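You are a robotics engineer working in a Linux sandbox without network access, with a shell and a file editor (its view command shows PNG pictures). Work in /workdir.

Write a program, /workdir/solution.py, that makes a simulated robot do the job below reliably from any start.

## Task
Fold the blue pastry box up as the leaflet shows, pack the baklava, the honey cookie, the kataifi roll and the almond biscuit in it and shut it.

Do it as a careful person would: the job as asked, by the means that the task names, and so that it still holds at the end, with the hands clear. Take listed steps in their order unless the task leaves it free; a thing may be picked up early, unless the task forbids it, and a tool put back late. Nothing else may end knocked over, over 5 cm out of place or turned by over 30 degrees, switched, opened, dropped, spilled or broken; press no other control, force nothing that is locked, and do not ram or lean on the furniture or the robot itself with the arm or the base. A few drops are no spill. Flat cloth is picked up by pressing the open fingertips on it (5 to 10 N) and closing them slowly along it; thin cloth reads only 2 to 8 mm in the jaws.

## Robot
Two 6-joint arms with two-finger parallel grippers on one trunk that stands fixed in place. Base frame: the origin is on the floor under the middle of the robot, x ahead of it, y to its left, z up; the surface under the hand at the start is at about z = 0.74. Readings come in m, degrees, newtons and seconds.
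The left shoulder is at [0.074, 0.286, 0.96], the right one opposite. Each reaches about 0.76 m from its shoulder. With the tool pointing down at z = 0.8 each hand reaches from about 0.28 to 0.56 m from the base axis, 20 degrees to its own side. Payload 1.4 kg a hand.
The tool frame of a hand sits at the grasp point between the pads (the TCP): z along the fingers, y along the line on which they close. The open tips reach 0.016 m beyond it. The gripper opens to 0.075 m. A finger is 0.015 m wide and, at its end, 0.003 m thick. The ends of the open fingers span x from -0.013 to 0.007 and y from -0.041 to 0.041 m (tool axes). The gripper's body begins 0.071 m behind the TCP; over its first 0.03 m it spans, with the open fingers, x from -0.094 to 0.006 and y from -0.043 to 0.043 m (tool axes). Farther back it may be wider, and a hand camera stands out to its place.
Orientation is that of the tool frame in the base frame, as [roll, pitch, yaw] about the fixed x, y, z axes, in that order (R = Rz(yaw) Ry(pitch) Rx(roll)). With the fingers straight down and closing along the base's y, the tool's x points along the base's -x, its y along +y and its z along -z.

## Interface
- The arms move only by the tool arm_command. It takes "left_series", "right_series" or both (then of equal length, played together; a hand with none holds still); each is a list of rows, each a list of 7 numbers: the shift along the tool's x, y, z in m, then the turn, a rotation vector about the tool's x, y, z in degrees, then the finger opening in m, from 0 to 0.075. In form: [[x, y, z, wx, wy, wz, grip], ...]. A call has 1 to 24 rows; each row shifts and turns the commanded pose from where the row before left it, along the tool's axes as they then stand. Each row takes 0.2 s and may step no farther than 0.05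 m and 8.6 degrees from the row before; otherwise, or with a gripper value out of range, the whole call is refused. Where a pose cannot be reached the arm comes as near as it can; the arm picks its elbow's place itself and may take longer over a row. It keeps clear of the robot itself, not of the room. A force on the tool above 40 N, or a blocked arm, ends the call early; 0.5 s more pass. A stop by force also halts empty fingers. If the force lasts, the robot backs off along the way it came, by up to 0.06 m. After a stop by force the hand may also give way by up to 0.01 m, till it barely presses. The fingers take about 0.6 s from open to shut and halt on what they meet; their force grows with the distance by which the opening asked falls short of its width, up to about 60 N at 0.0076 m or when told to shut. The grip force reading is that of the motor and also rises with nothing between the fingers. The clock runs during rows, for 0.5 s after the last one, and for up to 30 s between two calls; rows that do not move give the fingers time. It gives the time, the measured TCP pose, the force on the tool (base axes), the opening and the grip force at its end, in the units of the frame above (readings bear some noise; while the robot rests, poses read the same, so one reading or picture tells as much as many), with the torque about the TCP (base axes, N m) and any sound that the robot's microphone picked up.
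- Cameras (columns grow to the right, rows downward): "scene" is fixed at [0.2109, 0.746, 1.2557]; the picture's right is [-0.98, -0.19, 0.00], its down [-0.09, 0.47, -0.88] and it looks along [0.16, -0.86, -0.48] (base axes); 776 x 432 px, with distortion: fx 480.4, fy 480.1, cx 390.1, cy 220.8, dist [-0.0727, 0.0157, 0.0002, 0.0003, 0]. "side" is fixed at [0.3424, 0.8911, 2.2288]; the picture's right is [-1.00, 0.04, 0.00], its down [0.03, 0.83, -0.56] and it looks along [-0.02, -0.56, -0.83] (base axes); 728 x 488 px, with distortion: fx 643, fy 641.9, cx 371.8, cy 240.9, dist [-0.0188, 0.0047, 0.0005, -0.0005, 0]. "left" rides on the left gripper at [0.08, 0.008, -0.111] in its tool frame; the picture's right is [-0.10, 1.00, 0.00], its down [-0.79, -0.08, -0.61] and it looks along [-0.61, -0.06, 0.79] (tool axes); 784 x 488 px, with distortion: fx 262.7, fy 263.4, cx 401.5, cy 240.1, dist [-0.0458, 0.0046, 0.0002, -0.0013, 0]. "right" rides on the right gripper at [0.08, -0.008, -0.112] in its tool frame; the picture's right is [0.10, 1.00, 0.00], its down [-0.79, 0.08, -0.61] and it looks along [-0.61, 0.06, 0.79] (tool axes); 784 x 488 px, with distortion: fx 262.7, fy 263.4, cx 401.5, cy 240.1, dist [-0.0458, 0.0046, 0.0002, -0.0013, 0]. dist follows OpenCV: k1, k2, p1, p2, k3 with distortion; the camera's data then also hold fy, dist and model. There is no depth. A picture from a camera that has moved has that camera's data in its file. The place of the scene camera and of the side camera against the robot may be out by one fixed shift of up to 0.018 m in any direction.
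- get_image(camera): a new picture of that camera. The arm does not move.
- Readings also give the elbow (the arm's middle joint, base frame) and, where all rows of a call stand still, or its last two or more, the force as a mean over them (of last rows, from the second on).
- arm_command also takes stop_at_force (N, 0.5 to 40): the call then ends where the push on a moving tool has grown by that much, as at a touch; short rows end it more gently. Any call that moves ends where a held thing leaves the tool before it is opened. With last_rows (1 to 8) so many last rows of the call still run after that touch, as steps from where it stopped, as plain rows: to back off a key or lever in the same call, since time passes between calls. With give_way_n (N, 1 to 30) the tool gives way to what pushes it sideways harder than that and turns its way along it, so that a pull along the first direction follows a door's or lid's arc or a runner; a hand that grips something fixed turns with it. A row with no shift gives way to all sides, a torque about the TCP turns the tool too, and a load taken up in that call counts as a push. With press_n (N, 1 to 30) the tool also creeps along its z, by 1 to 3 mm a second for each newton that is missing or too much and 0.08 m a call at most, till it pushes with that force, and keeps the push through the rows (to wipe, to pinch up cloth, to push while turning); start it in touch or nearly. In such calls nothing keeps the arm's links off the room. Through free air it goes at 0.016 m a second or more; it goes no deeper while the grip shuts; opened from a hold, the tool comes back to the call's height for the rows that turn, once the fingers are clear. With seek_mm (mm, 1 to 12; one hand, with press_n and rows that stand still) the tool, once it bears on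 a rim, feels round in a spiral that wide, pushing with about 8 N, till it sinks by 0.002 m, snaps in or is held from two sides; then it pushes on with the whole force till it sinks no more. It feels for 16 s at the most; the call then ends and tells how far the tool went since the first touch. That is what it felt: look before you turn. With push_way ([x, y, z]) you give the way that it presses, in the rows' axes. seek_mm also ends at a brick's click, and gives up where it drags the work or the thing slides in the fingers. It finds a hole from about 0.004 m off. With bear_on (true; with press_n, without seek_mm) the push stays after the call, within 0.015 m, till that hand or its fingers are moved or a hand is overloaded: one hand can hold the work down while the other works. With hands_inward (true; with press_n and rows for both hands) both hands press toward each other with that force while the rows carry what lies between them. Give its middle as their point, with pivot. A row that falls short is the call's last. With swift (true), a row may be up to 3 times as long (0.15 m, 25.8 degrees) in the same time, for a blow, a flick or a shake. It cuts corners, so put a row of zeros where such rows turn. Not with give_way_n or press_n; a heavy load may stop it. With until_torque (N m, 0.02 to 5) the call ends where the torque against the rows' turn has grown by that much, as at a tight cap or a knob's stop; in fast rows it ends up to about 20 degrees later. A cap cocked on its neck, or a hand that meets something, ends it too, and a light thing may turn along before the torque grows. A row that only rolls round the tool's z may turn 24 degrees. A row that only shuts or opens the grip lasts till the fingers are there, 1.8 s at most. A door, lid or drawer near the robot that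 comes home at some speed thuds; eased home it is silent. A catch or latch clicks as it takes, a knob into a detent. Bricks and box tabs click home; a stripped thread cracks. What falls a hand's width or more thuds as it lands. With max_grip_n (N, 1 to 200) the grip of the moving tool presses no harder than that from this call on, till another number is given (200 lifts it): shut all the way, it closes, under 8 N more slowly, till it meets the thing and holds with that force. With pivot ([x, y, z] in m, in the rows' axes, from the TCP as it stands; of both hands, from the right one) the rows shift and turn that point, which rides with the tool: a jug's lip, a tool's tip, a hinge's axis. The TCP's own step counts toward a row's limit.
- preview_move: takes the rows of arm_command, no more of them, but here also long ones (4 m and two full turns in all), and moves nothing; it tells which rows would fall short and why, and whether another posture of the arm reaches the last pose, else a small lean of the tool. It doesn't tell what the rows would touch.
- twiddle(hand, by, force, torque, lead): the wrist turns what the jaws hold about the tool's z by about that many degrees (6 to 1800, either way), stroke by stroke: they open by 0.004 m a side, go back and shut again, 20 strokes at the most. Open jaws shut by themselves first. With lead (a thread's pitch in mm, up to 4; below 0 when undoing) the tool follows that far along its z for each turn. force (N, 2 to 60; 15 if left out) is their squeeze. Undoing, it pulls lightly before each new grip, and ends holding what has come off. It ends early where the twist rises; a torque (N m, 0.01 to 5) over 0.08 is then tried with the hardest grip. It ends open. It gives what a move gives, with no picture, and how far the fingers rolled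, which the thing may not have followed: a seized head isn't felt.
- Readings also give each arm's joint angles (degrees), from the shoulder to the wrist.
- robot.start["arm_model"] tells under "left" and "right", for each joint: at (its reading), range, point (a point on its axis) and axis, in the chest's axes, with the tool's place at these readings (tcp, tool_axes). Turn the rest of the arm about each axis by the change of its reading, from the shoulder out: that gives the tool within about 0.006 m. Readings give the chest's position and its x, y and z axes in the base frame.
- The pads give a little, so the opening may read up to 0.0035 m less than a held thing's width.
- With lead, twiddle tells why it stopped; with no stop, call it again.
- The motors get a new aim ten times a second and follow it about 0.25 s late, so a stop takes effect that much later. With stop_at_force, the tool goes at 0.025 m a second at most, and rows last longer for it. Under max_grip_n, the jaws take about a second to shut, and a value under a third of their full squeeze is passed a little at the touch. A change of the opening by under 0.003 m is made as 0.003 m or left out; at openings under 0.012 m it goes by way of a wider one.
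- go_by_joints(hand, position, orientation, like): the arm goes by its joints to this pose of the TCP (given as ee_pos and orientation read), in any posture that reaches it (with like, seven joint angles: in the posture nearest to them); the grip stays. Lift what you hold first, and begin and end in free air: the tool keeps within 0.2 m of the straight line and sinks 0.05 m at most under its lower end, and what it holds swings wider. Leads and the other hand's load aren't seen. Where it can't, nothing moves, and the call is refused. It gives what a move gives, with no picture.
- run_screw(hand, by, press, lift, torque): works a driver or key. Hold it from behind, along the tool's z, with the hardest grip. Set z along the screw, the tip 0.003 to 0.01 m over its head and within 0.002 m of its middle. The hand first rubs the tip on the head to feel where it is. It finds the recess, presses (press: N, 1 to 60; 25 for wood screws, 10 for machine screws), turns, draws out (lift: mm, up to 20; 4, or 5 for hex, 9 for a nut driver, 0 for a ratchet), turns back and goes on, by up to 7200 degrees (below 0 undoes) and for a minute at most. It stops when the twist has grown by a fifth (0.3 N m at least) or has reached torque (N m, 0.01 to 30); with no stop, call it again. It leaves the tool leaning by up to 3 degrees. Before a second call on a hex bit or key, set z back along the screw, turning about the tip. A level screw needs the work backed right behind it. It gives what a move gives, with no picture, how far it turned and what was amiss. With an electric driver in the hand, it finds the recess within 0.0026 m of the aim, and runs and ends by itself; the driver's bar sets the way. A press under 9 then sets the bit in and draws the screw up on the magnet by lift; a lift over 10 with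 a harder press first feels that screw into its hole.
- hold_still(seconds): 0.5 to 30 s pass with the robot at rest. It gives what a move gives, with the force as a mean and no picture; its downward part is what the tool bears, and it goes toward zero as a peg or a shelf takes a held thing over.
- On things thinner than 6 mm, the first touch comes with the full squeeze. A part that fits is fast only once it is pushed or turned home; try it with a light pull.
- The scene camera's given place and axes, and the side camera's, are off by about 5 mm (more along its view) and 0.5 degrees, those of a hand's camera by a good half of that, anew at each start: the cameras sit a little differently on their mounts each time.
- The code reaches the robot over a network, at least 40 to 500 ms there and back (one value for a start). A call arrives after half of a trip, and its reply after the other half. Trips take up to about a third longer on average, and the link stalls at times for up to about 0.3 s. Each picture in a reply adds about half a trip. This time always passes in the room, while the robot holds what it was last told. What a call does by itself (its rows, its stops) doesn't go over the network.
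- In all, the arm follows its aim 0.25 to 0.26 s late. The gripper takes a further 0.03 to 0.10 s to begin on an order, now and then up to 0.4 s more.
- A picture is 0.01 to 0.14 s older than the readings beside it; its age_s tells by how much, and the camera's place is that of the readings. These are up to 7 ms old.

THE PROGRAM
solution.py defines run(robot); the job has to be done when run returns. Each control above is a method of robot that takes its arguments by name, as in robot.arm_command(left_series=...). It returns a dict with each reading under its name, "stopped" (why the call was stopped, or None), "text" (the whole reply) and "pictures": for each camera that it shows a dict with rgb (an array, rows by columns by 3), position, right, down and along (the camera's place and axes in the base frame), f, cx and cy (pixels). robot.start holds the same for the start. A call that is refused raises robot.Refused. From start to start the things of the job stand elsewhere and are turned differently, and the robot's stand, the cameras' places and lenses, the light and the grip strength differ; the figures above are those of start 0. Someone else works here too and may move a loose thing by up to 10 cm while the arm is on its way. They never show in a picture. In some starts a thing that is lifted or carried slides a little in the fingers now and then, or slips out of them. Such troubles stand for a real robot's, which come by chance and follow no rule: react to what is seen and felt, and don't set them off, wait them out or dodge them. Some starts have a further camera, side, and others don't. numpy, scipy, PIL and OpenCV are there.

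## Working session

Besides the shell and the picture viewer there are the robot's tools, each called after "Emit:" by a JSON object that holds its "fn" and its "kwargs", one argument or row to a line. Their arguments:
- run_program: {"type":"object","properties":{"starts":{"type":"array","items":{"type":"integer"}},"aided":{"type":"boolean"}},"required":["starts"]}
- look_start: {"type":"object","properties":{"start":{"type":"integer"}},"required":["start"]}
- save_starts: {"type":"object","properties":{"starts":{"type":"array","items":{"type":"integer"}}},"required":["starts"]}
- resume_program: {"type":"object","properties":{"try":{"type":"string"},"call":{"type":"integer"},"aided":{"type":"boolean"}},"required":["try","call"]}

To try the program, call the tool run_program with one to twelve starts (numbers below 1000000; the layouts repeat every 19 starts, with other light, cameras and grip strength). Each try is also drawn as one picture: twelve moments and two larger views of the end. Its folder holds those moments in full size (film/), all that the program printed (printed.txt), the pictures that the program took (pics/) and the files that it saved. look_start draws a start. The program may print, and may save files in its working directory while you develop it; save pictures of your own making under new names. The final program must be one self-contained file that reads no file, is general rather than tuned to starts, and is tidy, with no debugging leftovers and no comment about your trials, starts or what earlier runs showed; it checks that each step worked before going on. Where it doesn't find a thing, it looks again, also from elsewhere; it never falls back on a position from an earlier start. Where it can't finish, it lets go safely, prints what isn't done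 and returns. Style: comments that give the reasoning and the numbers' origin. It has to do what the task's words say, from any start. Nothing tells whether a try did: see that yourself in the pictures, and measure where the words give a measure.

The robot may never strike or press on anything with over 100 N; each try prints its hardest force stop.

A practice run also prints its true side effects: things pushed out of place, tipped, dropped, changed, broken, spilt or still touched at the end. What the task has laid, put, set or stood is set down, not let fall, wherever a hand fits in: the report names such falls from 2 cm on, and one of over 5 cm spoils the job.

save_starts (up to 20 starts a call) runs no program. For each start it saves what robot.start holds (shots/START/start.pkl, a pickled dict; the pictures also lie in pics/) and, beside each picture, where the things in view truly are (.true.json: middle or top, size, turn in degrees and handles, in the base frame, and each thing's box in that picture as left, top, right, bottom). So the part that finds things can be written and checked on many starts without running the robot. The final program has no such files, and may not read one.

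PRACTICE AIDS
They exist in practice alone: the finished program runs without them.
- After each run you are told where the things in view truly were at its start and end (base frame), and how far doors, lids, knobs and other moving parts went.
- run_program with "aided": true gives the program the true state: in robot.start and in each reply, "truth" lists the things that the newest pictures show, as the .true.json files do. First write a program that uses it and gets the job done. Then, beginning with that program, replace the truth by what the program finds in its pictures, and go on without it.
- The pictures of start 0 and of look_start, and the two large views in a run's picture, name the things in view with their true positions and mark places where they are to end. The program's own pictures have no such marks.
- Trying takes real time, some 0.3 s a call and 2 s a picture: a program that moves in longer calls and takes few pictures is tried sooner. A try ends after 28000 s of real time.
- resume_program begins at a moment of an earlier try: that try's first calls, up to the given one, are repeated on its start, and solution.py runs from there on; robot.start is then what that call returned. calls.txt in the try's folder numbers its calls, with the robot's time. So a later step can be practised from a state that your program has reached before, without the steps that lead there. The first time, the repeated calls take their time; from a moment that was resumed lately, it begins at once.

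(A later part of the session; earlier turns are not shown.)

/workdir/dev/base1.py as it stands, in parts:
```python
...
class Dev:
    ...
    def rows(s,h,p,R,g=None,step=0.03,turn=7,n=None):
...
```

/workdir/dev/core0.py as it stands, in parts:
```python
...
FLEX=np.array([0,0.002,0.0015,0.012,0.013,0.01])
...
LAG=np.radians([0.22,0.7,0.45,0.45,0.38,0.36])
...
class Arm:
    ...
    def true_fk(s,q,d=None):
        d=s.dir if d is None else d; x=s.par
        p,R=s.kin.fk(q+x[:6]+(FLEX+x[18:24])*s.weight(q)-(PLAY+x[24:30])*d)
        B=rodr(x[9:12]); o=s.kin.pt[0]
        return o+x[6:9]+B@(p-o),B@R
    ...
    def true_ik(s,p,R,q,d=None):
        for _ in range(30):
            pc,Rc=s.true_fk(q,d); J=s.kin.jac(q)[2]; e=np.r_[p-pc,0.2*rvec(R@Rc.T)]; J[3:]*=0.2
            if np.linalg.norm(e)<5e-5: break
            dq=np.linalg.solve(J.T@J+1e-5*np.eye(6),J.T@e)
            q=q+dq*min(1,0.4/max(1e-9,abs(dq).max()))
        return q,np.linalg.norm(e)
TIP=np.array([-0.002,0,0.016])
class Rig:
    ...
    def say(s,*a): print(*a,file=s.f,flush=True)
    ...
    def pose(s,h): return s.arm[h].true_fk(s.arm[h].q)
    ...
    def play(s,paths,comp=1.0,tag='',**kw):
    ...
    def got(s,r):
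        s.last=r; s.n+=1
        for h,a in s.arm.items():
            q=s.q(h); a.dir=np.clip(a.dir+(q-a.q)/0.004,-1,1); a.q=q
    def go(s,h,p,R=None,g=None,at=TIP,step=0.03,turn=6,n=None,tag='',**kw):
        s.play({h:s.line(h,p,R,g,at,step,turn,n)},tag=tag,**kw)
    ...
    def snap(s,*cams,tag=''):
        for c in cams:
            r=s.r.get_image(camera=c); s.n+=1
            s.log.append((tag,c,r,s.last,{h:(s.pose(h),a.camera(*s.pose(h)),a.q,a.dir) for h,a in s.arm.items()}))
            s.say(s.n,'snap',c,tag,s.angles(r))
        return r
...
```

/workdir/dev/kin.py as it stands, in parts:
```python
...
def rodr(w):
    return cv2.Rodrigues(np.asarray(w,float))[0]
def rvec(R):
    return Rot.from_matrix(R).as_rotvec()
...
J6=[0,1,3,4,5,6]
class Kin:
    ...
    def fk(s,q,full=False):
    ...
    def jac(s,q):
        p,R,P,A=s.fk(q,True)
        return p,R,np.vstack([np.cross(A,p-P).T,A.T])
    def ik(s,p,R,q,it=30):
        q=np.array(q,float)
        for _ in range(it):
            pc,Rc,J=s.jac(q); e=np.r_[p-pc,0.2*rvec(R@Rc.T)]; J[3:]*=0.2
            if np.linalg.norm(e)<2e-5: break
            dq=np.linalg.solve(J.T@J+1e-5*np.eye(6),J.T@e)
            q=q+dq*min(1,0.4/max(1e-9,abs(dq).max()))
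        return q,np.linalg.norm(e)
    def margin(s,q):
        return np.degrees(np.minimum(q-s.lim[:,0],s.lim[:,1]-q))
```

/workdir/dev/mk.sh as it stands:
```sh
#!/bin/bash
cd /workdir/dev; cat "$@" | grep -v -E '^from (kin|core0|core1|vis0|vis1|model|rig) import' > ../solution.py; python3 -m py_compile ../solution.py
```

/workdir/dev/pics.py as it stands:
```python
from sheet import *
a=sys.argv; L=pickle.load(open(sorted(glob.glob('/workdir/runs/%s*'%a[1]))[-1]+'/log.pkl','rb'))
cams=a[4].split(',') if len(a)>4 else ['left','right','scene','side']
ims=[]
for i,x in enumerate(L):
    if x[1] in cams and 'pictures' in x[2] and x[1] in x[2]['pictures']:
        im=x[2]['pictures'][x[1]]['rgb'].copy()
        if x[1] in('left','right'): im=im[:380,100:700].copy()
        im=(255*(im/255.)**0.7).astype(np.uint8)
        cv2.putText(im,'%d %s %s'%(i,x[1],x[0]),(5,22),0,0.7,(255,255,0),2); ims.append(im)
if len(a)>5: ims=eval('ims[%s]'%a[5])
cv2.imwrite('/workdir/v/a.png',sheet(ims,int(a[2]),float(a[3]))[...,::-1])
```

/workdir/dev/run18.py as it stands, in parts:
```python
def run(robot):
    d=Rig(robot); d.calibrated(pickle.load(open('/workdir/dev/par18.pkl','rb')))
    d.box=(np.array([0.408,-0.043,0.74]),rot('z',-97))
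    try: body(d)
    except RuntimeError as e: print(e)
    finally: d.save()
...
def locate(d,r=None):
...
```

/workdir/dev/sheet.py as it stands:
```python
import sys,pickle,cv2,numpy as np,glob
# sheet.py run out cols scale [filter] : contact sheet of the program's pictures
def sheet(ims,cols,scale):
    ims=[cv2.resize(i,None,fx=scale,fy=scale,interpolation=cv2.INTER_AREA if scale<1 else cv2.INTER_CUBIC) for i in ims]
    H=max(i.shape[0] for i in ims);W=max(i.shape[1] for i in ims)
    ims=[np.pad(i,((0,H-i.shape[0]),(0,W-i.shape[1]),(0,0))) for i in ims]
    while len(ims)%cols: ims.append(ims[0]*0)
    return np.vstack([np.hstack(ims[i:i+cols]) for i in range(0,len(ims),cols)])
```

Emit:
{"fn": "run_program", "kwargs": {
  "starts": [18],
  "aided": true
}}

```text
start 18: the program ran to its end; ended at 37 s after 32 calls; force stops 0; side effects: sweet box is still touched; picture: runs/010_start18/film.png
truly, at the start (base frame, m): blue pastry box middle [0.408, -0.043, 0.741], turned -97.0 degrees; baklava middle [0.404, 0.317, 0.759], turned -5.0 degrees; blue pastry box inside top [0.412, -0.043, 0.742], turned -97.0 degrees; honey cookie middle [0.416, 0.392, 0.759], turned -12.0 degrees; kataifi roll middle [0.54, -0.393, 0.759], turned -2.0 degrees; almond biscuit middle [0.536, -0.318, 0.759], turned 5.0 degrees; blue pastry box right front ear middle [0.316, -0.153, 0.741], turned to -0.0 degrees (shut 90.0, open 0.0); blue pastry box right outer wall middle [0.392, -0.168, 0.741], turned to 0.0 degrees (shut 90.0, open 0.0); blue pastry box front wall middle [0.331, -0.033, 0.741], turned to 0.0 degrees (shut 90.0, open 0.0); blue pastry box right wall top middle [0.388, -0.195, 0.741], turned to 0.0 degrees (shut 90.0, open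 0.0); blue pastry box left front ear middle [0.348, 0.088, 0.741], turned to -0.0 degrees (shut 90.0, open 0.0); blue pastry box right inner wall middle [0.385, -0.221, 0.741], turned to 0.0 degrees (shut 90.0, open 0.0); blue pastry box right back ear middle [0.469, -0.173, 0.741], turned to 0.0 degrees (shut 90.0, open 0.0); blue pastry box left outer wall middle [0.424, 0.082, 0.741], turned to 0.0 degrees (shut 90.0, open 0.0); blue pastry box left wall top middle [0.428, 0.109, 0.741], turned to 0.0 degrees (shut 90.0, open 0.0); blue pastry box back wall middle [0.486, -0.053, 0.741], turned to -0.0 degrees (shut 90.0, open 0.0)
truly, at the end (base frame, m): blue pastry box middle [0.416, -0.051, 0.741], turned -98.0 degrees; baklava middle [0.404, 0.317, 0.759], turned -5.0 degrees; blue pastry box inside top [0.42, -0.052, 0.742], turned -98.0 degrees; honey cookie middle [0.416, 0.392, 0.759], turned -12.0 degrees; kataifi roll middle [0.54, -0.393, 0.759], turned -2.0 degrees; almond biscuit middle [0.536, -0.318, 0.759], turned 5.0 degrees; blue pastry box left outer wall middle [0.435, 0.073, 0.741], turned to 0.1 degrees (shut 90.0, open 0.0); blue pastry box left wall top middle [0.439, 0.1, 0.741], turned to -0.0 degrees (shut 90.0, open 0.0); blue pastry box left back ear middle [0.51, 0.058, 0.741], turned to 0.2 degrees (shut 90.0, open 0.0); blue pastry box left front ear middle [0.358, 0.08, 0.741], turned to 0.1 degrees (shut 90.0, open 0.0); blue pastry box back wall middle [0.494, -0.063, 0.741], turned to 0.0 degrees (shut 90.0, open 0.0); blue pastry box front wall middle [0.339, -0.04, 0.741], turned to 0.2 degrees (shut 90.0, open 0.0); blue pastry box left inner wall middle [0.443, 0.127, 0.741], turned to -0.0 degrees (shut 90.0, open 0.0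); blue pastry box right inner wall middle [0.392, -0.214, 0.764], turned to 68.0 degrees (shut 90.0, open 0.0); blue pastry box right outer wall middle [0.398, -0.176, 0.741], turned to 0.4 degrees (shut 90.0, open 0.0); blue pastry box right wall top middle [0.394, -0.203, 0.741], turned to 1.1 degrees (shut 90.0, open 0.0)
truly, parts that move: blue pastry box right front ear turns from 90 (shut) to 0 (open) degrees: -0 at the start, -0 to -0 on the way, 0 at the end; blue pastry box right outer wall turns from 90 (shut) to 0 (open) degrees: 0 at the start, -0.1 to 5.4 on the way, 0.4 at the end; blue pastry box front wall turns from 90 (shut) to 0 (open) degrees: 0 at the start, 0 to 0.2 on the way, 0.2 at the end; blue pastry box right wall top turns from 90 (shut) to 0 (open) degrees: 0 at the start, 0 to 14.1 on the way, 1.1 at the end; blue pastry box left front ear turns from 90 (shut) to 0 (open) degrees: -0 at the start, -0 to 0.1 on the way, 0.1 at the end; blue pastry box right inner wall turns from 90 (shut) to 0 (open) degrees: 0 at the start, 0 to 132.8 on the way, 68 at the end; blue pastry box right back ear turns from 90 (shut) to 0 (open) degrees: 0 at the start, 0 to 0.2 on the way, 0.2 at the end; blue pastry box left outer wall turns from 90 (shut) to 0 (open) degrees: 0 at the start, 0 to 0.1 on the way, 0.1 at the end
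```

```bash
cd /workdir/dev; cat ../runs/010*/log.txt; python3 pics.py 010 4 0.55 right
```

```text
1  l tip [-59.6  -0.6  29.7] err [ 0.4 -0.6 -0.3] F [-1 -3  0] w 0.0  box(0.408 -0.043 0.741 y-97 t0)
2  l tip [-59.4   2.2   6.2] err [0.6 2.2 0.2] F [0 0 2] w 0.0  box(0.408 -0.043 0.741 y-97 t0)
3 hold l tip [-54.2   4.    5.3] err [ 5.8  4.  23.3] F [-4 -3 13] w 0.0  box(0.411 -0.047 0.741 y-97 t0)
4  r tip [171.5  -0.5  34.4] err [-0.1  0.4  1.9] F [0 0 2] w 0.075  box(0.411 -0.047 0.741 y-97 t0)
5  r tip [174.6  -2.9   7.6] err [ 3.  -2.   0.2] F [ 0 -2  2] w 0.075  box(0.411 -0.047 0.741 y-97 t0)
6 press r tip [174.2  -2.7   3.3] err [ 2.6 -1.8  5.9] F [ 0 -3 10] w 0.075  box(0.411 -0.047 0.741 y-97 t0)
7 drag l tip [-48.8   9.9   5.2] err [-8.8  9.9 23.2] F [-8 -6 12] w 0.0  box(0.414 -0.052 0.741 y-98 t0)
8 snap right   box(0.414 -0.052 0.741 y-98 t0)
9 lift r tip [164.2  -9.5  29.3] err [17.5 -5.1 -6.7] F [4 1 0] w 0.075  box(0.414 -0.054 0.741 y-98 t0) riw=7 rwt=7 row=4
10 snap right   box(0.414 -0.054 0.741 y-98 t0) riw=7 rwt=7 row=4
11 undrag l tip [-54.4   3.2   5. ] err [ 5.6  3.2 23. ] F [-4 -6 10] w 0.0  box(0.415 -0.054 0.741 y-98 t0) riw=7 rwt=7 row=4
12  r tip [163.9  -8.3  25. ] err [ 34.1  -3.9 -11. ] F [ 9 -2  2] w 0.075  box(0.415 -0.054 0.741 y-98 t0) riw=10 rwt=9
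13 snap right   box(0.415 -0.054 0.741 y-98 t0) riw=10 rwt=9
14 snap scene   box(0.415 -0.054 0.741 y-98 t0) riw=10 rwt=9
15  r tip [152.9  -7.8  29.3] err [44.9 -5.6 -6.8] F [10 -2  4] w 0.075  box(0.416 -0.051 0.741 y-98 t0) riw=22 rwt=14
16 snap right   box(0.416 -0.051 0.741 y-98 t0) riw=22 rwt=14
17 snap scene   box(0.416 -0.051 0.741 y-98 t0) riw=22 rwt=14
18  r tip [114.7  -3.3  29.2] err [14.7 -3.3 -0.8] F [ 2 -2  1] w 0.0498  box(0.416 -0.051 0.741 y-98 t0) riw=107 rwt=10
19 snap right   box(0.416 -0.051 0.741 y-98 t0) riw=108 rwt=10
20 snap scene   box(0.416 -0.051 0.741 y-98 t0) riw=110 row=1 rwt=10
21  r tip [99.6 -1.7 32.7] err [ 9.6 -1.7 -2.3] F [ 2 -1  0] w 0.0304  box(0.416 -0.051 0.741 y-98 t0) riw=133 row=5 rwt=9
22 snap right   box(0.416 -0.051 0.741 y-98 t0) riw=133 row=5 rwt=9
23 snap scene   box(0.416 -0.051 0.741 y-98 t0) riw=133 row=5 rwt=9
24  r tip [92.2 -1.8 47.8] err [ 4.7 -1.8 -2.2] F [ 1  0 -2] w 0.075  box(0.416 -0.051 0.741 y-98 t0) riw=77 rwt=1
25 snap right   box(0.416 -0.051 0.741 y-98 t0) riw=72 rwt=1
26 snap scene   box(0.416 -0.051 0.741 y-98 t0) riw=69 rwt=1
27  r tip [122.7  -3.7 130.2] err [ 0.2 -3.7  0.2] F [ 0  0 -2] w 0.075  box(0.416 -0.051 0.741 y-98 t0) riw=68 rwt=1
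28 snap right   box(0.416 -0.051 0.741 y-98 t0) riw=68 rwt=1
29 snap scene   box(0.416 -0.051 0.741 y-98 t0) riw=68 rwt=1
31 snap right   box(0.416 -0.051 0.741 y-98 t0) riw=68 rwt=1
32 snap scene   box(0.416 -0.051 0.741 y-98 t0) riw=68 rwt=1
```

View /workdir/v/a.png

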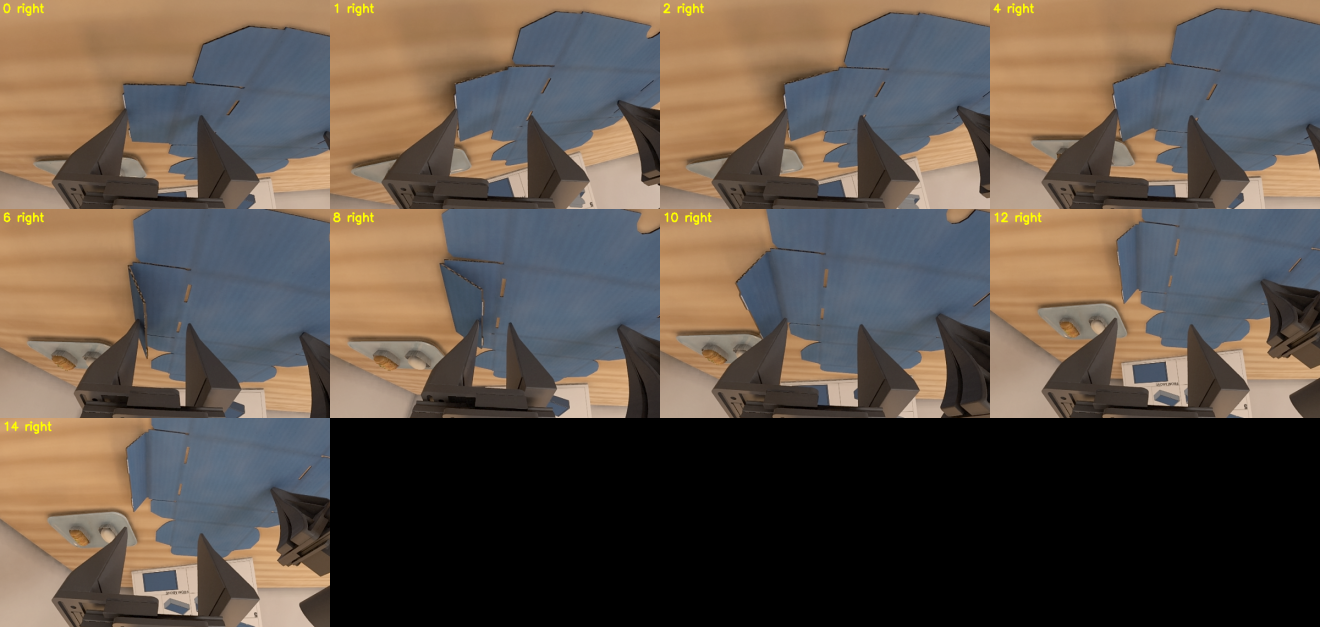

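```bash
cd /workdir/dev; cat > e10.py <<'E'
def body(d):
    B,T=d.B,d.T
    h='right'; G=0.075; fb=np.array([-0.002,G/2,0.016]); pitch=25; U=0.05
    locate(d)
    d.go('left',B(-0.05,0.03,0.03),T(-90,40),g=0); d.go('left',B(-0.05,0.03,0.006))
    d.go('left',B(-0.05,0.03,-0.018),n=4,tag='hold'); locate(d); 
    d.go(h,B(U,-0.108,0.03),T(90,pitch,-4),g=G,at=fb)
    d.go(h,B(U,-0.108,0.005),at=fb)
    d.go(h,B(U,-0.108,-0.005),at=fb,n=3,tag='press')
    d.go('left',B(-0.05,0.01,-0.018),n=4,tag='drag'); locate(d,d.snap(h))
    def P(a,r): return B(U,-0.0535-r*np.cos(np.radians(a)),r*np.sin(np.radians(a)))
    def arc(steps,tag=''):
        d.play({h:[(P(a,r)-T(90,pitch,-ro)@fb,T(90,pitch,-ro),G) for a,r,ro in steps]},tag=tag); d.snap(h,tag=tag)
    arc([(0,0.043,4),(7,0.040,8),(15,0.038,12),(25,0.037,16),(35,0.037,20)],'lift')
    d.go('left',B(-0.05,0.025,-0.018),n=4,tag='undrag')
    a0=35
    for top in (60,90,120,150,175,185):
        ro=lambda a:np.interp(a,[35,90],[20,0])
        arc([(a,0.037,ro(a)) for a in np.linspace(a0,top,int((top-a0)/10)+2)[1:]],'to%d'%top)
        a0=max(20,top/2-25)
        arc([(a,0.037,ro(a)) for a in np.linspace(top,a0,int((top-a0)/15)+2)[1:]],'back')
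        d.got(d.r.hold_still(seconds=3)); d.snap(h,tag='rest')
    d.snap('scene')
    d.got(d.r.hold_still(seconds=30)); d.snap(h,tag='rest')
    d.got(d.r.hold_still(seconds=30)); d.snap(h,tag='rest')
E
./mk.sh kin.py core0.py run18.py e10.py
```

```text
(no output)
```

Emit:
{"fn": "run_program", "kwargs": {
  "starts": [18],
  "aided": true
}}

```text
start 18: the program ran to its end; ended at 129 s after 52 calls; force stops 0; side effects: sweet box is still touched; picture: runs/011_start18/film.png
truly, at the start (base frame, m): blue pastry box middle [0.408, -0.043, 0.741], turned -97.0 degrees; baklava middle [0.404, 0.317, 0.759], turned -5.0 degrees; blue pastry box inside top [0.412, -0.043, 0.742], turned -97.0 degrees; honey cookie middle [0.416, 0.392, 0.759], turned -12.0 degrees; kataifi roll middle [0.54, -0.393, 0.759], turned -2.0 degrees; almond biscuit middle [0.536, -0.318, 0.759], turned 5.0 degrees; blue pastry box right front ear middle [0.316, -0.153, 0.741], turned to -0.0 degrees (shut 90.0, open 0.0); blue pastry box right outer wall middle [0.392, -0.168, 0.741], turned to 0.0 degrees (shut 90.0, open 0.0); blue pastry box front wall middle [0.331, -0.033, 0.741], turned to 0.0 degrees (shut 90.0, open 0.0); blue pastry box right wall top middle [0.388, -0.195, 0.741], turned to 0.0 degrees (shut 90.0, open 0.0); blue pastry box left front ear middle [0.348, 0.088, 0.741], turned to -0.0 degrees (shut 90.0, open 0.0); blue pastry box right inner wall middle [0.385, -0.221, 0.741], turned to 0.0 degrees (shut 90.0, open 0.0); blue pastry box right back ear middle [0.469, -0.173, 0.741], turned to 0.0 degrees (shut 90.0, open 0.0); blue pastry box left outer wall middle [0.424, 0.082, 0.741], turned to 0.0 degrees (shut 90.0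, open 0.0); blue pastry box left wall top middle [0.428, 0.109, 0.741], turned to 0.0 degrees (shut 90.0, open 0.0); blue pastry box back wall middle [0.486, -0.053, 0.741], turned to -0.0 degrees (shut 90.0, open 0.0)
truly, at the end (base frame, m): blue pastry box middle [0.414, -0.051, 0.741], turned -97.0 degrees; baklava middle [0.404, 0.317, 0.759], turned -5.0 degrees; blue pastry box inside top [0.418, -0.052, 0.742], turned -97.0 degrees; honey cookie middle [0.416, 0.392, 0.759], turned -12.0 degrees; kataifi roll middle [0.54, -0.393, 0.759], turned -2.0 degrees; almond biscuit middle [0.536, -0.318, 0.759], turned 5.0 degrees; blue pastry box left outer wall middle [0.429, 0.074, 0.741], turned to 0.0 degrees (shut 90.0, open 0.0); blue pastry box left back ear middle [0.505, 0.06, 0.741], turned to 0.0 degrees (shut 90.0, open 0.0); blue pastry box back wall middle [0.492, -0.061, 0.741], turned to 0.0 degrees (shut 90.0, open 0.0); blue pastry box front wall middle [0.336, -0.042, 0.741], turned to 0.0 degrees (shut 90.0, open 0.0); blue pastry box right front ear middle [0.323, -0.162, 0.741], turned to -0.0 degrees (shut 90.0, open 0.0); blue pastry box right outer wall middle [0.398, -0.176, 0.741], turned to 0.0 degrees (shut 90.0, open 0.0); blue pastry box left wall top middle [0.433, 0.101, 0.741], turned to -0.0 degrees (shut 90.0, open 0.0); blue pastry box right wall top middle [0.395, -0.203, 0.741], turned to -0.0 degrees (shut 90.0, open 0.0); blue pastry box left inner wall middle [0.436, 0.128, 0.741], turned to -0.0 degrees (shut 90.0, open 0.0); blue pastry box left front ear middle [0.352, 0.079, 0.741], turned to 0.0 degrees (shut 90.0, open 0.0)
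truly, parts that move: blue pastry box right front ear turns from 90 (shut) to 0 (open) degrees: -0 at the start, -0 to -0 on the way, -0 at the end; blue pastry box right outer wall turns from 90 (shut) to 0 (open) degrees: 0 at the start, 0 to 0 on the way, 0 at the end; blue pastry box front wall turns from 90 (shut) to 0 (open) degrees: 0 at the start, 0 to 0 on the way, 0 at the end; blue pastry box right wall top turns from 90 (shut) to 0 (open) degrees: 0 at the start, 0 to 0 on the way, -0 at the end; blue pastry box left front ear turns from 90 (shut) to 0 (open) degrees: -0 at the start, -0 to -0 on the way, 0 at the end; blue pastry box right inner wall turns from 90 (shut) to 0 (open) degrees: 0 at the start, 0 to 0 on the way, 0 at the end; blue pastry box right back ear turns from 90 (shut) to 0 (open) degrees: 0 at the start, 0 to 0 on the way, 0 at the end; blue pastry box left outer wall turns from 90 (shut) to 0 (open) degrees: 0 at the start, 0 to 0 on the way, 0 at the end
```

```bash
cd /workdir/dev; cat ../runs/011*/log.txt; python3 pics.py 011 5 0.44 right
```

```text
1  l tip [-50.   28.   29.9] err [ 0.  -2.  -0.1] F [-1 -2  0] w 0.0  box(0.408 -0.043 0.741 y-97 t0)
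2  l tip [-49.5  31.7   6.9] err [0.5 1.7 0.9] F [0 1 2] w 0.0  box(0.408 -0.043 0.741 y-97 t0)
3 hold l tip [-44.2  34.2   5.2] err [ 5.8  4.2 23.2] F [-2 -2 10] w 0.0  box(0.411 -0.047 0.741 y-97 t0)
4  r tip [ 52.3 -70.9  32.1] err [ 1.2 -0.4 -0.3] F [ 0 -1  0] w 0.075  box(0.411 -0.047 0.741 y-97 t0)
5  r tip [ 52.6 -72.1   7.3] err [ 1.5 -1.5 -0. ] F [ 0 -1  1] w 0.075  box(0.411 -0.047 0.741 y-97 t0)
6 press r tip [ 51.9 -71.8   3.4] err [ 0.8 -1.2  6. ] F [ 3 -1 10] w 0.075  box(0.411 -0.047 0.741 y-97 t0)
7 drag l tip [-48.6  30.9   4.9] err [ 1.4 20.9 22.9] F [-3  3  6] w 0.0  box(0.411 -0.047 0.741 y-97 t0)
8 snap right   box(0.411 -0.047 0.741 y-97 t0)
9 lift r tip [ 56.4 -49.   32.8] err [ 0.9 -0.5 -0. ] F [-1  2 -3] w 0.075  box(0.412 -0.048 0.741 y-97 t0)
10 snap right lift  box(0.412 -0.048 0.741 y-97 t0)
11 undrag l tip [-46.8  32.9   4.7] err [ 3.2  7.9 22.7] F [-3 -5  8] w 0.0  box(0.413 -0.049 0.741 y-97 t0)
12 to60 r tip [ 53.1 -38.6  36.7] err [ 0.1 -3.4 -1.7] F [ 1 -3 -1] w 0.075  box(0.413 -0.049 0.741 y-97 t0)
13 snap right to60  box(0.413 -0.049 0.741 y-97 t0)
14 back r tip [ 57.  -51.2  23.3] err [ 1.6  1.9 -1. ] F [1 0 1] w 0.075  box(0.413 -0.049 0.741 y-97 t0)
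15 snap right back  box(0.413 -0.049 0.741 y-97 t0)
17 snap right rest  box(0.413 -0.049 0.741 y-97 t0)
18 to90 r tip [ 50.  -18.4  36.7] err [ 0.  -2.4 -0.3] F [ 1 -2  0] w 0.075  box(0.413 -0.049 0.741 y-97 t0)
19 snap right to90  box(0.413 -0.049 0.741 y-97 t0)
20 back r tip [ 57.4 -51.7  22.8] err [ 2.   1.4 -1.5] F [0 0 1] w 0.075  box(0.413 -0.049 0.741 y-97 t0)
21 snap right back  box(0.413 -0.049 0.741 y-97 t0)
23 snap right rest  box(0.413 -0.049 0.741 y-97 t0)
24 to120 r tip [49.4  0.2 32. ] err [-0.6 -2.3 -0.1] F [ 1 -3  0] w 0.075  box(0.413 -0.049 0.741 y-97 t0)
25 snap right to120  box(0.413 -0.049 0.741 y-97 t0)
26 back r tip [ 56.1 -47.6  32.8] err [ 0.7  1.  -0.1] F [-2  2 -2] w 0.075  box(0.413 -0.049 0.741 y-97 t0)
27 snap right back  box(0.413 -0.049 0.741 y-97 t0)
29 snap right rest  box(0.413 -0.050 0.741 y-97 t0)
30 to150 r tip [50.1 14.7 18.3] err [ 0.1 -1.3 -0.2] F [ 0 -3  1] w 0.075  box(0.413 -0.050 0.741 y-97 t0)
31 snap right to150  box(0.413 -0.050 0.741 y-97 t0)
32 back r tip [ 56.1 -39.6  37.1] err [2.1 1.4 0.2] F [-1  4 -1] w 0.075  box(0.413 -0.050 0.741 y-97 t0)
33 snap right back  box(0.413 -0.050 0.741 y-97 t0)
35 snap right rest  box(0.413 -0.050 0.741 y-97 t0)
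36 to175 r tip [48.8 19.1  3.9] err [-1.2 -1.7  0.7] F [ 0 -2  3] w 0.075  box(0.413 -0.050 0.741 y-97 t0)
37 snap right to175  box(0.413 -0.050 0.741 y-97 t0)
38 back r tip [ 53.9 -31.7  37.4] err [ 1.1  1.9 -1.3] F [ 0  2 -1] w 0.075  box(0.413 -0.050 0.741 y-97 t0)
39 snap right back  box(0.413 -0.050 0.741 y-97 t0)
41 snap right rest  box(0.413 -0.050 0.741 y-97 t0)
42 to185 r tip [49.3 19.   3.5] err [-0.7 -1.8  6.7] F [0 0 6] w 0.0748  box(0.413 -0.050 0.741 y-97 t0)
43 snap right to185  box(0.413 -0.050 0.741 y-97 t0)
44 back r tip [ 53.6 -28.3  38.6] err [ 1.4  2.3 -0.5] F [0 1 0] w 0.075  box(0.413 -0.050 0.741 y-97 t0)
45 snap right back  box(0.413 -0.050 0.741 y-97 t0)
47 snap right rest  box(0.413 -0.050 0.741 y-97 t0)
48 snap scene   box(0.413 -0.050 0.741 y-97 t0)
50 snap right rest  box(0.414 -0.051 0.741 y-97 t0)
52 snap right rest  box(0.414 -0.051 0.741 y-97 t0)
```

```bash
cd /workdir/dev; python3 - <<'E'
s=open('core0.py').read()
s=s.replace("""        s.last=r; s.n+=1
        for h,a in s.arm.items():
            q=s.q(h); a.dir""","""        s.last=r; s.n+=1
        s.log.append(('move','',{k:v for k,v in r.items() if k not in('pictures',)},{h:(a.cmd,a.qd,a.lead) for h,a in s.arm.items()}))
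        for h,a in s.arm.items():
            q=s.q(h); a.dir""")
open('core0.py','w').write(s)
E
cat > e11.py <<'E'
def body(d):
    B,T=d.B,d.T
    locate(d)
    for h,u,R in (('left',-0.05,T(-90,40)),('left',-0.05,T(0,0)),('left',-0.05,T(0,0,-30)),('left',-0.05,T(0,30,0))):
        d.go(h,B(u,0.0,0.03),R,g=0); d.go(h,B(u,0.0,0.006))
        for du,dv,z in ((0,0,-0.01),(0,0,-0.02),(0.015,0,-0.02),(-0.015,0,-0.02),(0,0.015,-0.02),(0,-0.015,-0.02),(0,0,0.01)):
            d.go(h,B(u+du,dv,z),n=3,tag='hold')
        d.go(h,B(u,0.0,0.04))
E
./mk.sh kin.py core0.py run18.py e11.py
```

```text
(no output)
```

Emit:
{"fn": "run_program", "kwargs": {
  "starts": [18],
  "aided": true
}}

```text
start 18: the program ran to its end; ended at 53 s after 40 calls; force stops 0; side effects: none; picture: runs/012_start18/film.png
truly, at the start (base frame, m): blue pastry box middle [0.408, -0.043, 0.741], turned -97.0 degrees; baklava middle [0.404, 0.317, 0.759], turned -5.0 degrees; blue pastry box inside top [0.412, -0.043, 0.742], turned -97.0 degrees; honey cookie middle [0.416, 0.392, 0.759], turned -12.0 degrees; kataifi roll middle [0.54, -0.393, 0.759], turned -2.0 degrees; almond biscuit middle [0.536, -0.318, 0.759], turned 5.0 degrees; blue pastry box right front ear middle [0.316, -0.153, 0.741], turned to -0.0 degrees (shut 90.0, open 0.0); blue pastry box right outer wall middle [0.392, -0.168, 0.741], turned to 0.0 degrees (shut 90.0, open 0.0); blue pastry box front wall middle [0.331, -0.033, 0.741], turned to 0.0 degrees (shut 90.0, open 0.0); blue pastry box right wall top middle [0.388, -0.195, 0.741], turned to 0.0 degrees (shut 90.0, open 0.0); blue pastry box left front ear middle [0.348, 0.088, 0.741], turned to -0.0 degrees (shut 90.0, open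 0.0); blue pastry box right inner wall middle [0.385, -0.221, 0.741], turned to 0.0 degrees (shut 90.0, open 0.0); blue pastry box right back ear middle [0.469, -0.173, 0.741], turned to 0.0 degrees (shut 90.0, open 0.0); blue pastry box left outer wall middle [0.424, 0.082, 0.741], turned to 0.0 degrees (shut 90.0, open 0.0); blue pastry box left wall top middle [0.428, 0.109, 0.741], turned to 0.0 degrees (shut 90.0, open 0.0); blue pastry box back wall middle [0.486, -0.053, 0.741], turned to -0.0 degrees (shut 90.0, open 0.0)
truly, at the end (base frame, m): blue pastry box middle [0.429, -0.071, 0.741], turned -96.0 degrees; baklava middle [0.404, 0.317, 0.759], turned -5.0 degrees; blue pastry box inside top [0.433, -0.071, 0.742], turned -96.0 degrees; honey cookie middle [0.416, 0.392, 0.759], turned -12.0 degrees; kataifi roll middle [0.54, -0.393, 0.759], turned -2.0 degrees; almond biscuit middle [0.536, -0.318, 0.759], turned 5.0 degrees; blue pastry box left outer wall middle [0.443, 0.054, 0.741], turned to 0.0 degrees (shut 90.0, open 0.0); blue pastry box left front ear middle [0.366, 0.058, 0.741], turned to 0.0 degrees (shut 90.0, open 0.0); blue pastry box left wall top middle [0.446, 0.081, 0.741], turned to -0.0 degrees (shut 90.0, open 0.0); blue pastry box front wall middle [0.351, -0.063, 0.741], turned to 0.2 degrees (shut 90.0, open 0.0); blue pastry box left inner wall middle [0.448, 0.108, 0.741], turned to -0.0 degrees (shut 90.0, open 0.0); blue pastry box left back ear middle [0.519, 0.042, 0.741], turned to 0.0 degrees (shut 90.0, open 0.0); blue pastry box back wall middle [0.507, -0.079, 0.741], turned to 0.0 degrees (shut 90.0, open 0.0); blue pastry box left lid wing middle [0.598, 0.023, 0.741], turned to 0.1 degrees (shut 90.0, open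 0.0); blue pastry box right front ear middle [0.34, -0.184, 0.741], turned to -0.0 degrees (shut 90.0, open 0.0); blue pastry box lid middle [0.584, -0.088, 0.741], turned to -0.0 degrees (shut 90.0, open 0.0)
truly, parts that move: blue pastry box right front ear turns from 90 (shut) to 0 (open) degrees: -0 at the start, -0 to -0 on the way, -0 at the end; blue pastry box right outer wall turns from 90 (shut) to 0 (open) degrees: 0 at the start, 0 to 0.2 on the way, 0 at the end; blue pastry box front wall turns from 90 (shut) to 0 (open) degrees: 0 at the start, 0 to 0.2 on the way, 0.2 at the end; blue pastry box right wall top turns from 90 (shut) to 0 (open) degrees: 0 at the start, 0 to 0 on the way, 0 at the end; blue pastry box left front ear turns from 90 (shut) to 0 (open) degrees: -0 at the start, -0 to -0 on the way, 0 at the end; blue pastry box right inner wall turns from 90 (shut) to 0 (open) degrees: 0 at the start, 0 to 0 on the way, 0 at the end; blue pastry box right back ear turns from 90 (shut) to 0 (open) degrees: 0 at the start, 0 to 0 on the way, 0 at the end; blue pastry box left outer wall turns from 90 (shut) to 0 (open) degrees: 0 at the start, 0 to 0.1 on the way, 0 at the end
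```

```bash
cd /workdir/dev; cat > k0.py <<'E'
from kin import *
import glob
L=[x for x in pickle.load(open(glob.glob('../runs/012*')[0]+'/log.pkl','rb')) if x[0]=='move']
st=pickle.load(open('../shots/18/start.pkl','rb'))
h='left';k=Kin(st,h); D=[];Tq=[]
for _,_,r,c in L:
    q=np.radians(np.array(r[h+'_joint angles'])[J6]); p,R,J=k.jac(q)
    qc,_=k.ik(*c[h][0],q); tau=J.T@np.r_[r[h+'_contact_force'],r[h+'_ft_torque']]
    D.append(q-qc);Tq.append(tau)
    print(np.round(np.degrees(q-qc),2),np.round(tau,2))
D=np.array(D);Tq=np.array(Tq)
for j in range(6):
    c=np.polyfit(D[:,j],Tq[:,j],1); print(j,c,np.std(np.polyval(c,D[:,j])-Tq[:,j]))
print(L[3][2]['text'])
E
python3 k0.py
```

```text
[ 0.35 -0.64  0.29 -0.25  0.83  0.7 ] [0.01 0.48 0.47 0.16 0.13 0.02]
[ 0.32 -0.6  -0.85  0.77  0.89  0.32] [-0.16 -0.92 -0.65 -0.14 -0.06  0.05]
[ 0.03 -2.36 -0.91  1.62 -0.36  0.26] [-0.23 -2.93 -1.17  0.13 -0.37  0.07]
[-0.59 -3.48 -0.96  2.19 -1.66  0.16] [-0.13 -4.15 -1.06  0.56 -0.7   0.14]
[-1.27 -2.97 -0.76  1.64 -2.13 -0.13] [-1.2  -3.54 -0.85  0.51 -0.33  0.15]
[ 0.87 -0.97 -1.79 -2.43 -2.97  0.31] [ 0.72 -2.02 -2.36 -1.17 -0.45 -0.12]
[-0.19 -3.   -0.18  1.53 -3.6   0.41] [-0.36 -2.59 -0.29  0.71 -0.54  0.15]
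[-0.77 -0.93 -1.99 -2.55 -1.69 -0.94] [-0.86 -2.46 -2.33 -1.03  0.03 -0.22]
[ 0.09  1.09  0.95 -0.76 -0.76  0.23] [ 0.57  0.46  0.64  0.33 -0.23  0.08]
[ 0.18  1.03  0.71 -0.77 -0.74  0.25] [ 0.3   0.76  1.18  0.67 -0.06  0.12]
[ 0.15 -0.69 -0.72 -0.02 -0.42 -0.65] [-0.34 -0.71 -0.99 -0.79  0.09 -0.02]
[-0.32 -0.7  -0.36  0.38 -0.12 -0.35] [-0.34 -0.79 -0.87 -0.56  0.06  0.04]
[-0.25 -1.39 -1.35  2.5  -0.22 -0.27] [-0.17 -1.83 -0.23  0.95 -0.01 -0.1 ]
[-0.27 -2.27 -1.72  3.84 -0.01 -0.29] [ 0.02 -2.69 -0.59  1.08 -0.13 -0.08]
[-1.12 -1.63 -1.92  4.85  1.16 -1.15] [-1.15 -1.55  0.97  2.45  0.41 -0.34]
[ 0.77 -1.17 -1.5   2.15 -1.63  1.03] [ 0.8  -2.93 -2.03 -0.53 -0.43  0.18]
[-0.06 -0.24 -0.93  4.61 -0.82 -0.17] [ 0.23  0.01  0.87  1.28 -0.13 -0.1 ]
[-0.99 -3.25 -2.05 -4.3   0.08 -0.47] [-0.43 -3.98 -2.12 -0.08 -0.01 -0.04]
[-0.07 -0.72  0.87 -0.23 -0.42  0.08] [ 0.37  0.9   1.51  1.31 -0.15 -0.07]
[-0.04  1.07  1.36 -0.9  -0.52  0.18] [ 0.   -0.07 -0.7  -0.9  -0.05  0.11]
[ 0.15  0.99 -0.66  0.44  0.48  0.32] [-0.57 -0.33 -1.36 -1.11  0.26  0.06]
[ 0.2  -0.83 -0.56  0.72  0.59  0.03] [ 0.46  0.4   1.22  0.92 -0.13 -0.06]
[-0.2  -1.86 -0.64  1.99 -0.19 -0.28] [-0.12 -1.85  0.07  0.95 -0.39  0.01]
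[-0.57 -2.56 -0.87  2.87 -1.81 -0.12] [-0.23 -2.29  0.18  1.22 -0.54  0.01]
[-1.07 -2.35 -0.59  2.64 -2.09  0.05] [-0.47 -2.36 -0.14  0.95 -0.49 -0.02]
[ 0.64 -0.57 -1.31 -1.14 -3.28  1.52] [-0.17 -1.89 -2.36 -1.25 -0.22  0.16]
[-0.43 -2.   -0.29  3.37 -3.79 -0.18] [ 0.62 -1.54  1.11  1.81 -0.77 -0.02]
[-1.15 -1.06 -1.48 -1.41 -2.18 -0.1 ] [-1.62 -3.12 -2.57 -0.91 -0.08  0.06]
[-0.23  0.35  0.12 -0.04 -0.51  0.23] [ 0.57  0.44  0.66  0.36 -0.16  0.02]
[-0.13  1.57 -0.08  0.11 -0.44  0.14] [ 0.24  0.81  1.08  0.55  0.03 -0.08]
[-0.28  0.88 -0.58  0.68 -0.37 -0.31] [ 0.08 -0.1  -0.44 -0.26 -0.04 -0.02]
[-0.3  -1.13 -0.09  0.42 -0.29 -0.22] [-0.36 -0.15  0.44  0.41  0.13 -0.11]
[-0.23 -2.72 -0.55  2.3  -0.11 -0.35] [ 0.12 -2.65  0.13  0.93  0.12 -0.07]
[-0.16 -3.97 -0.75  3.56  0.48 -0.36] [ 0.3  -4.46 -0.29  1.19  0.25 -0.15]
[-0.67 -3.57 -0.11  2.03  1.79 -1.58] [-0.28 -3.42 -0.    1.1   0.47 -0.23]
[ 0.87 -1.68 -1.33 -0.51 -0.73  0.53] [ 1.38 -3.25 -1.94 -0.54 -0.34  0.18]
[ 0.28 -3.31 -0.2   0.7  -0.31 -0.5 ] [ 0.5  -3.56  0.35  1.34  0.07 -0.18]
[-0.68 -0.97 -1.26 -4.42  1.09 -0.73] [-0.24 -1.76 -2.21 -1.14  0.15  0.03]
[ 0.05  1.21  0.63 -0.44  0.37  0.12] [ 0.33  1.35  1.1   0.37 -0.17  0.03]
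[ 0.15  0.79  0.76 -0.77  0.44  0.03] [-0.28  0.92  0.64  0.15  0.06  0.02]
0 [44.9303  0.0837] 0.38684033472812285
1 [54.3947 -0.3776] 0.8015335666217597
2 [51.7636  0.1615] 0.8992568535470525
3 [17.8756  0.0896] 0.6228503831418706
4 [ 9.3775 -0.0112] 0.18057537940956025
5 [9.1456 0.0017] 0.07973767870042811
clock: 7.4
left_ee_pos: [0.4235, 0.017, 0.7509]
left_orientation: [-176.5, 39.9, 83.5]
left_contact_force: [-3.4, 3.1, 11.6]
left_ft_torque: [0.0, -0.04, -0.04]
left_gripper_width: 0.0
left_gripper_force: 39.8
left_joint angles: [29.0, 49.1, 0.0, 92.4, 24.6, 52.1, -64.0]
left_elbow: [0.2519, 0.1928, 1.1328]
right_ee_pos: [0.3067, -0.1299, 0.9919]
right_orientation: [179.6, 0.1, -179.7]
right_contact_force: [-0.3, 0.7, -1.0]
right_ft_torque: [-0.01, 0.0, 0.01]
right_gripper_width: 0.075
right_gripper_force: 0.0
right_joint angles: [30.2, 14.0, 0.0, 86.1, 79.6, 89.7, 29.9]
right_elbow: [0.1321, -0.2581, 1.2159]
left joints allow a turn about the tool's z of: [50.0, -190.0]
chest position: [0.0001, 0.0002, 0.96]
chest axes: [[1.0, 0.0, 0.0002], [0.0, 1.0, -0.0001], [-0.0002, 0.0001, 1.0]]
```

```bash
cd /workdir/dev; cat > core1.py <<'E'
from core0 import *
STIFF=np.array([80,80,80,10,10,10.])
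class W:
    """waypoint: finger point p, orientation R, opening g, finger sg (-1,0,1), force F exerted there"""
    def __init__(s,p,R,g,sg=0,F=(0,0,0),off=TIP):
        s.p=np.array(p,float); s.R=R; s.g=g; s.sg=sg; s.F=np.array(F,float); s.off=np.array(off,float)
    def at(s): return s.off+[0,s.sg*s.g/2,0]
    def tcp(s): return s.p-s.R@s.at()
    def but(s,**k):
        return W(**{**dict(p=s.p,R=s.R,g=s.g,sg=s.sg,F=s.F,off=s.off),**{a:b for a,b in k.items() if b is not None}})
    def seen_as(s,o):
        w=s.but(sg=o.sg,off=o.off); w.p=s.tcp()+s.R@w.at(); return w
def between(a,b,step=0.03,turn=6,n=None,df=4):
    a=a.seen_as(b); rv=rvec(b.R@a.R.T)
    n=n or max(1,int(np.ceil(max(np.linalg.norm(b.p-a.p)/step,np.linalg.norm(b.tcp()-a.tcp())/step,np.degrees(np.linalg.norm(rv))/turn,np.linalg.norm(b.F-a.F)/df)-1e-6)))
    return [b.but(p=a.p+(b.p-a.p)*t,R=rodr(rv*t)@a.R,g=a.g+(b.g-a.g)*t,F=a.F+(b.F-a.F)*t) for t in np.arange(1,n+1)/n]
class Rig1(Rig):
    def calibrated(s,par):
        for h,a in s.arm.items():
            a.par=par[h]; a.w=W(*a.true_fk(a.q),a.grip,off=(0,0,0))
    def path(s,h,ws,**k):
        out=[]; w=s.arm[h].w
        for x in ws: out+=between(w,x,**k); w=x
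        return out
    def play(s,paths,comp=1.0,tag='',**kw):
        n=max(len(p) for p in paths.values()); rows={}; qs={}
        for h,path in paths.items():
            a=s.arm[h]; qd=a.qd; qs[h]=[]
            for w in path:
                qd,e=a.true_ik(w.tcp(),w.R,qd)
                if e>1e-3 or a.kin.margin(qd).min()<1.2:
                    s.say('UNREACHABLE',tag,h,w.p,np.degrees(qd),e); raise RuntimeError('unreachable '+tag)
                qs[h].append(qd)
        for h,path in paths.items():
            a=s.arm[h]; rows[h]=[]
            for w,qd in zip(path,qs[h]):
                a.lead=np.clip(a.lead+8*(qd-a.qd),-LAG,LAG); a.qd=qd
                J=a.kin.jac(qd)[2]; tau=J.T@np.r_[w.F,np.cross(w.R@w.at(),w.F)]
                pc,Rc=a.kin.fk(qd+a.lead*comp+tau*(1/STIFF+FLEX)); p0,R0=a.cmd
                rows[h].append([*map(float,R0.T@(pc-p0)),*map(float,np.degrees(rvec(R0.T@Rc))),float(np.clip(w.g,0,0.075))]); a.cmd=(pc,Rc)
            a.w=path[-1]
            rows[h]+=[[0]*6+[rows[h][-1][6]]]*(n-len(path))
        for i in range(0,n,24):
            s.got(s.r.arm_command(**{h+'_series':r[i:i+24] for h,r in rows.items()},**kw))
            if s.last['stopped'] or 'out of reach' in s.last['text']:
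                s.say('STOP',s.last['stopped'],[l for l in s.last['text'].split('\n') if 'reach' in l]); raise RuntimeError('stopped '+tag)
        for h in paths: s.show(h,tag)
    def go(s,h,p=None,R=None,g=None,sg=None,F=None,off=None,tag='',step=0.03,turn=6,n=None,**kw):
        w=s.arm[h].w; w=w.seen_as(w.but(sg=sg,off=TIP if off is None and not w.off.any() else off))
        s.play({h:s.path(h,[w.but(p=p,R=R,g=g,F=None if F is None else s.box[1]@np.array(F,float))],step=step,turn=turn,n=n)},tag=tag,**kw)
    def run(s,h,ws,tag='',step=0.03,turn=6,**kw): s.play({h:s.path(h,ws,step=step,turn=turn)},tag=tag,**kw)
    def show(s,h,tag=''):
        p,R=s.pose(h); w=s.arm[h].w; b,Rb=s.box; x=p+R@w.at()
        snd=[l for l in s.last['text'].split('\n') if 'sound' in l or 'heard' in l or 'click' in l]
        s.say(s.n,tag,h[0],np.round(Rb.T@(x-b)*1e3).astype(int),'e',np.round(Rb.T@(x-w.p)*1e3).astype(int),'F',np.round(Rb.T@s.last[h+'_contact_force']).astype(int),'w%.0f'%(s.last[h+'_gripper_width']*1e3),s.angles(),*snd)
    def W(s,uvz,ypr,g,sg=0,F=(0,0,0),off=TIP): return W(s.B(*uvz),s.T(*ypr),g,sg,s.box[1]@np.array(F,float),off)
    def angles(s,r=None):
        r=r or s.last; out=''
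        for t in r.get('truth') or []:
            s.truth[t['name']]=t
            if 'now' in t and abs(t['now'])>1.5 and 'blue' in t['name']: out+=' %s=%.0f'%(''.join(w[0] for w in t['name'].split()[3:]),t['now'])
            if t['name']=='blue pastry box':
                k=(*t['centre'],t['yaw'],t['tilt'])
                if k!=getattr(s,'lastbox',0): out+=' box(%.3f %.3f %.3f y%.0f t%.0f)'%k
                s.lastbox=k
        return out
E
sed -i 's/d=Rig(robot)/d=Rig1(robot)/' run18.py
cat > e10.py <<'E'
def body(d):
    B,T,Wp=d.B,d.T,d.W
    h='right'; G=0.075; pitch=25; U=0.05
    locate(d)
    d.go('left',B(-0.05,0.03,0.03),T(-90,40),g=0); d.go('left',B(-0.05,0.03,0.005))
    d.go('left',F=(0,0,-10),tag='hold'); locate(d); 
    d.go(h,B(U,-0.108,0.03),T(90,pitch,-4),g=G,sg=1)
    d.go(h,B(U,-0.108,0.003))
    d.go(h,F=(0,0,-6),tag='press')
    d.go(h,B(U,-0.103,0.003),F=(0,4,-5),tag='in',n=3)
    d.go(h,F=(0,4,-2.5),tag='in',n=3)
    d.go(h,F=(0,4,-1),tag='in',n=3); d.snap(h)
    def P(a,r,ro,f=0): 
        c,s=np.cos(np.radians(a)),np.sin(np.radians(a)); return Wp((U,-0.0535-r*c,0.003+r*s),(90,pitch,-ro),G,1,(0,f*c,-f*s))
    def arc(steps,tag=''):
        d.play({h:[P(*x) for x in steps]},tag=tag); d.snap(h,tag=tag)
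    arc([(0,0.05,4,4),(5,0.05,8,4),(12,0.05,12,3.5),(22,0.049,16,3),(35,0.048,20,2),(45,0.045,20,1)],'lift')
    a0=45
    for top in (60,90,120,150,175,185):
        ro=lambda a:np.interp(a,[35,90],[20,0])
        arc([(a,0.037,ro(a)) for a in np.linspace(a0,top,int((top-a0)/10)+2)[1:]],'to%d'%top)
        a0=max(20,top/2-25)
        arc([(a,0.037,ro(a)) for a in np.linspace(top,a0,int((top-a0)/15)+2)[1:]],'back')
        d.got(d.r.hold_still(seconds=3)); d.snap(h,tag='rest')
    d.snap('scene')
    d.got(d.r.hold_still(seconds=30)); d.snap(h,tag='rest')
    d.got(d.r.hold_still(seconds=30)); d.snap(h,tag='rest')
E
cat > mk.sh <<'E'
#!/bin/bash
cd /workdir/dev; cat "$@" | grep -v -E '^from (kin|core0|core1|vis0|vis1|model|rig|geo) import' > ../solution.py; python3 -m py_compile ../solution.py
E
./mk.sh kin.py core0.py core1.py run18.py e10.py
```

```text
(no output)
```

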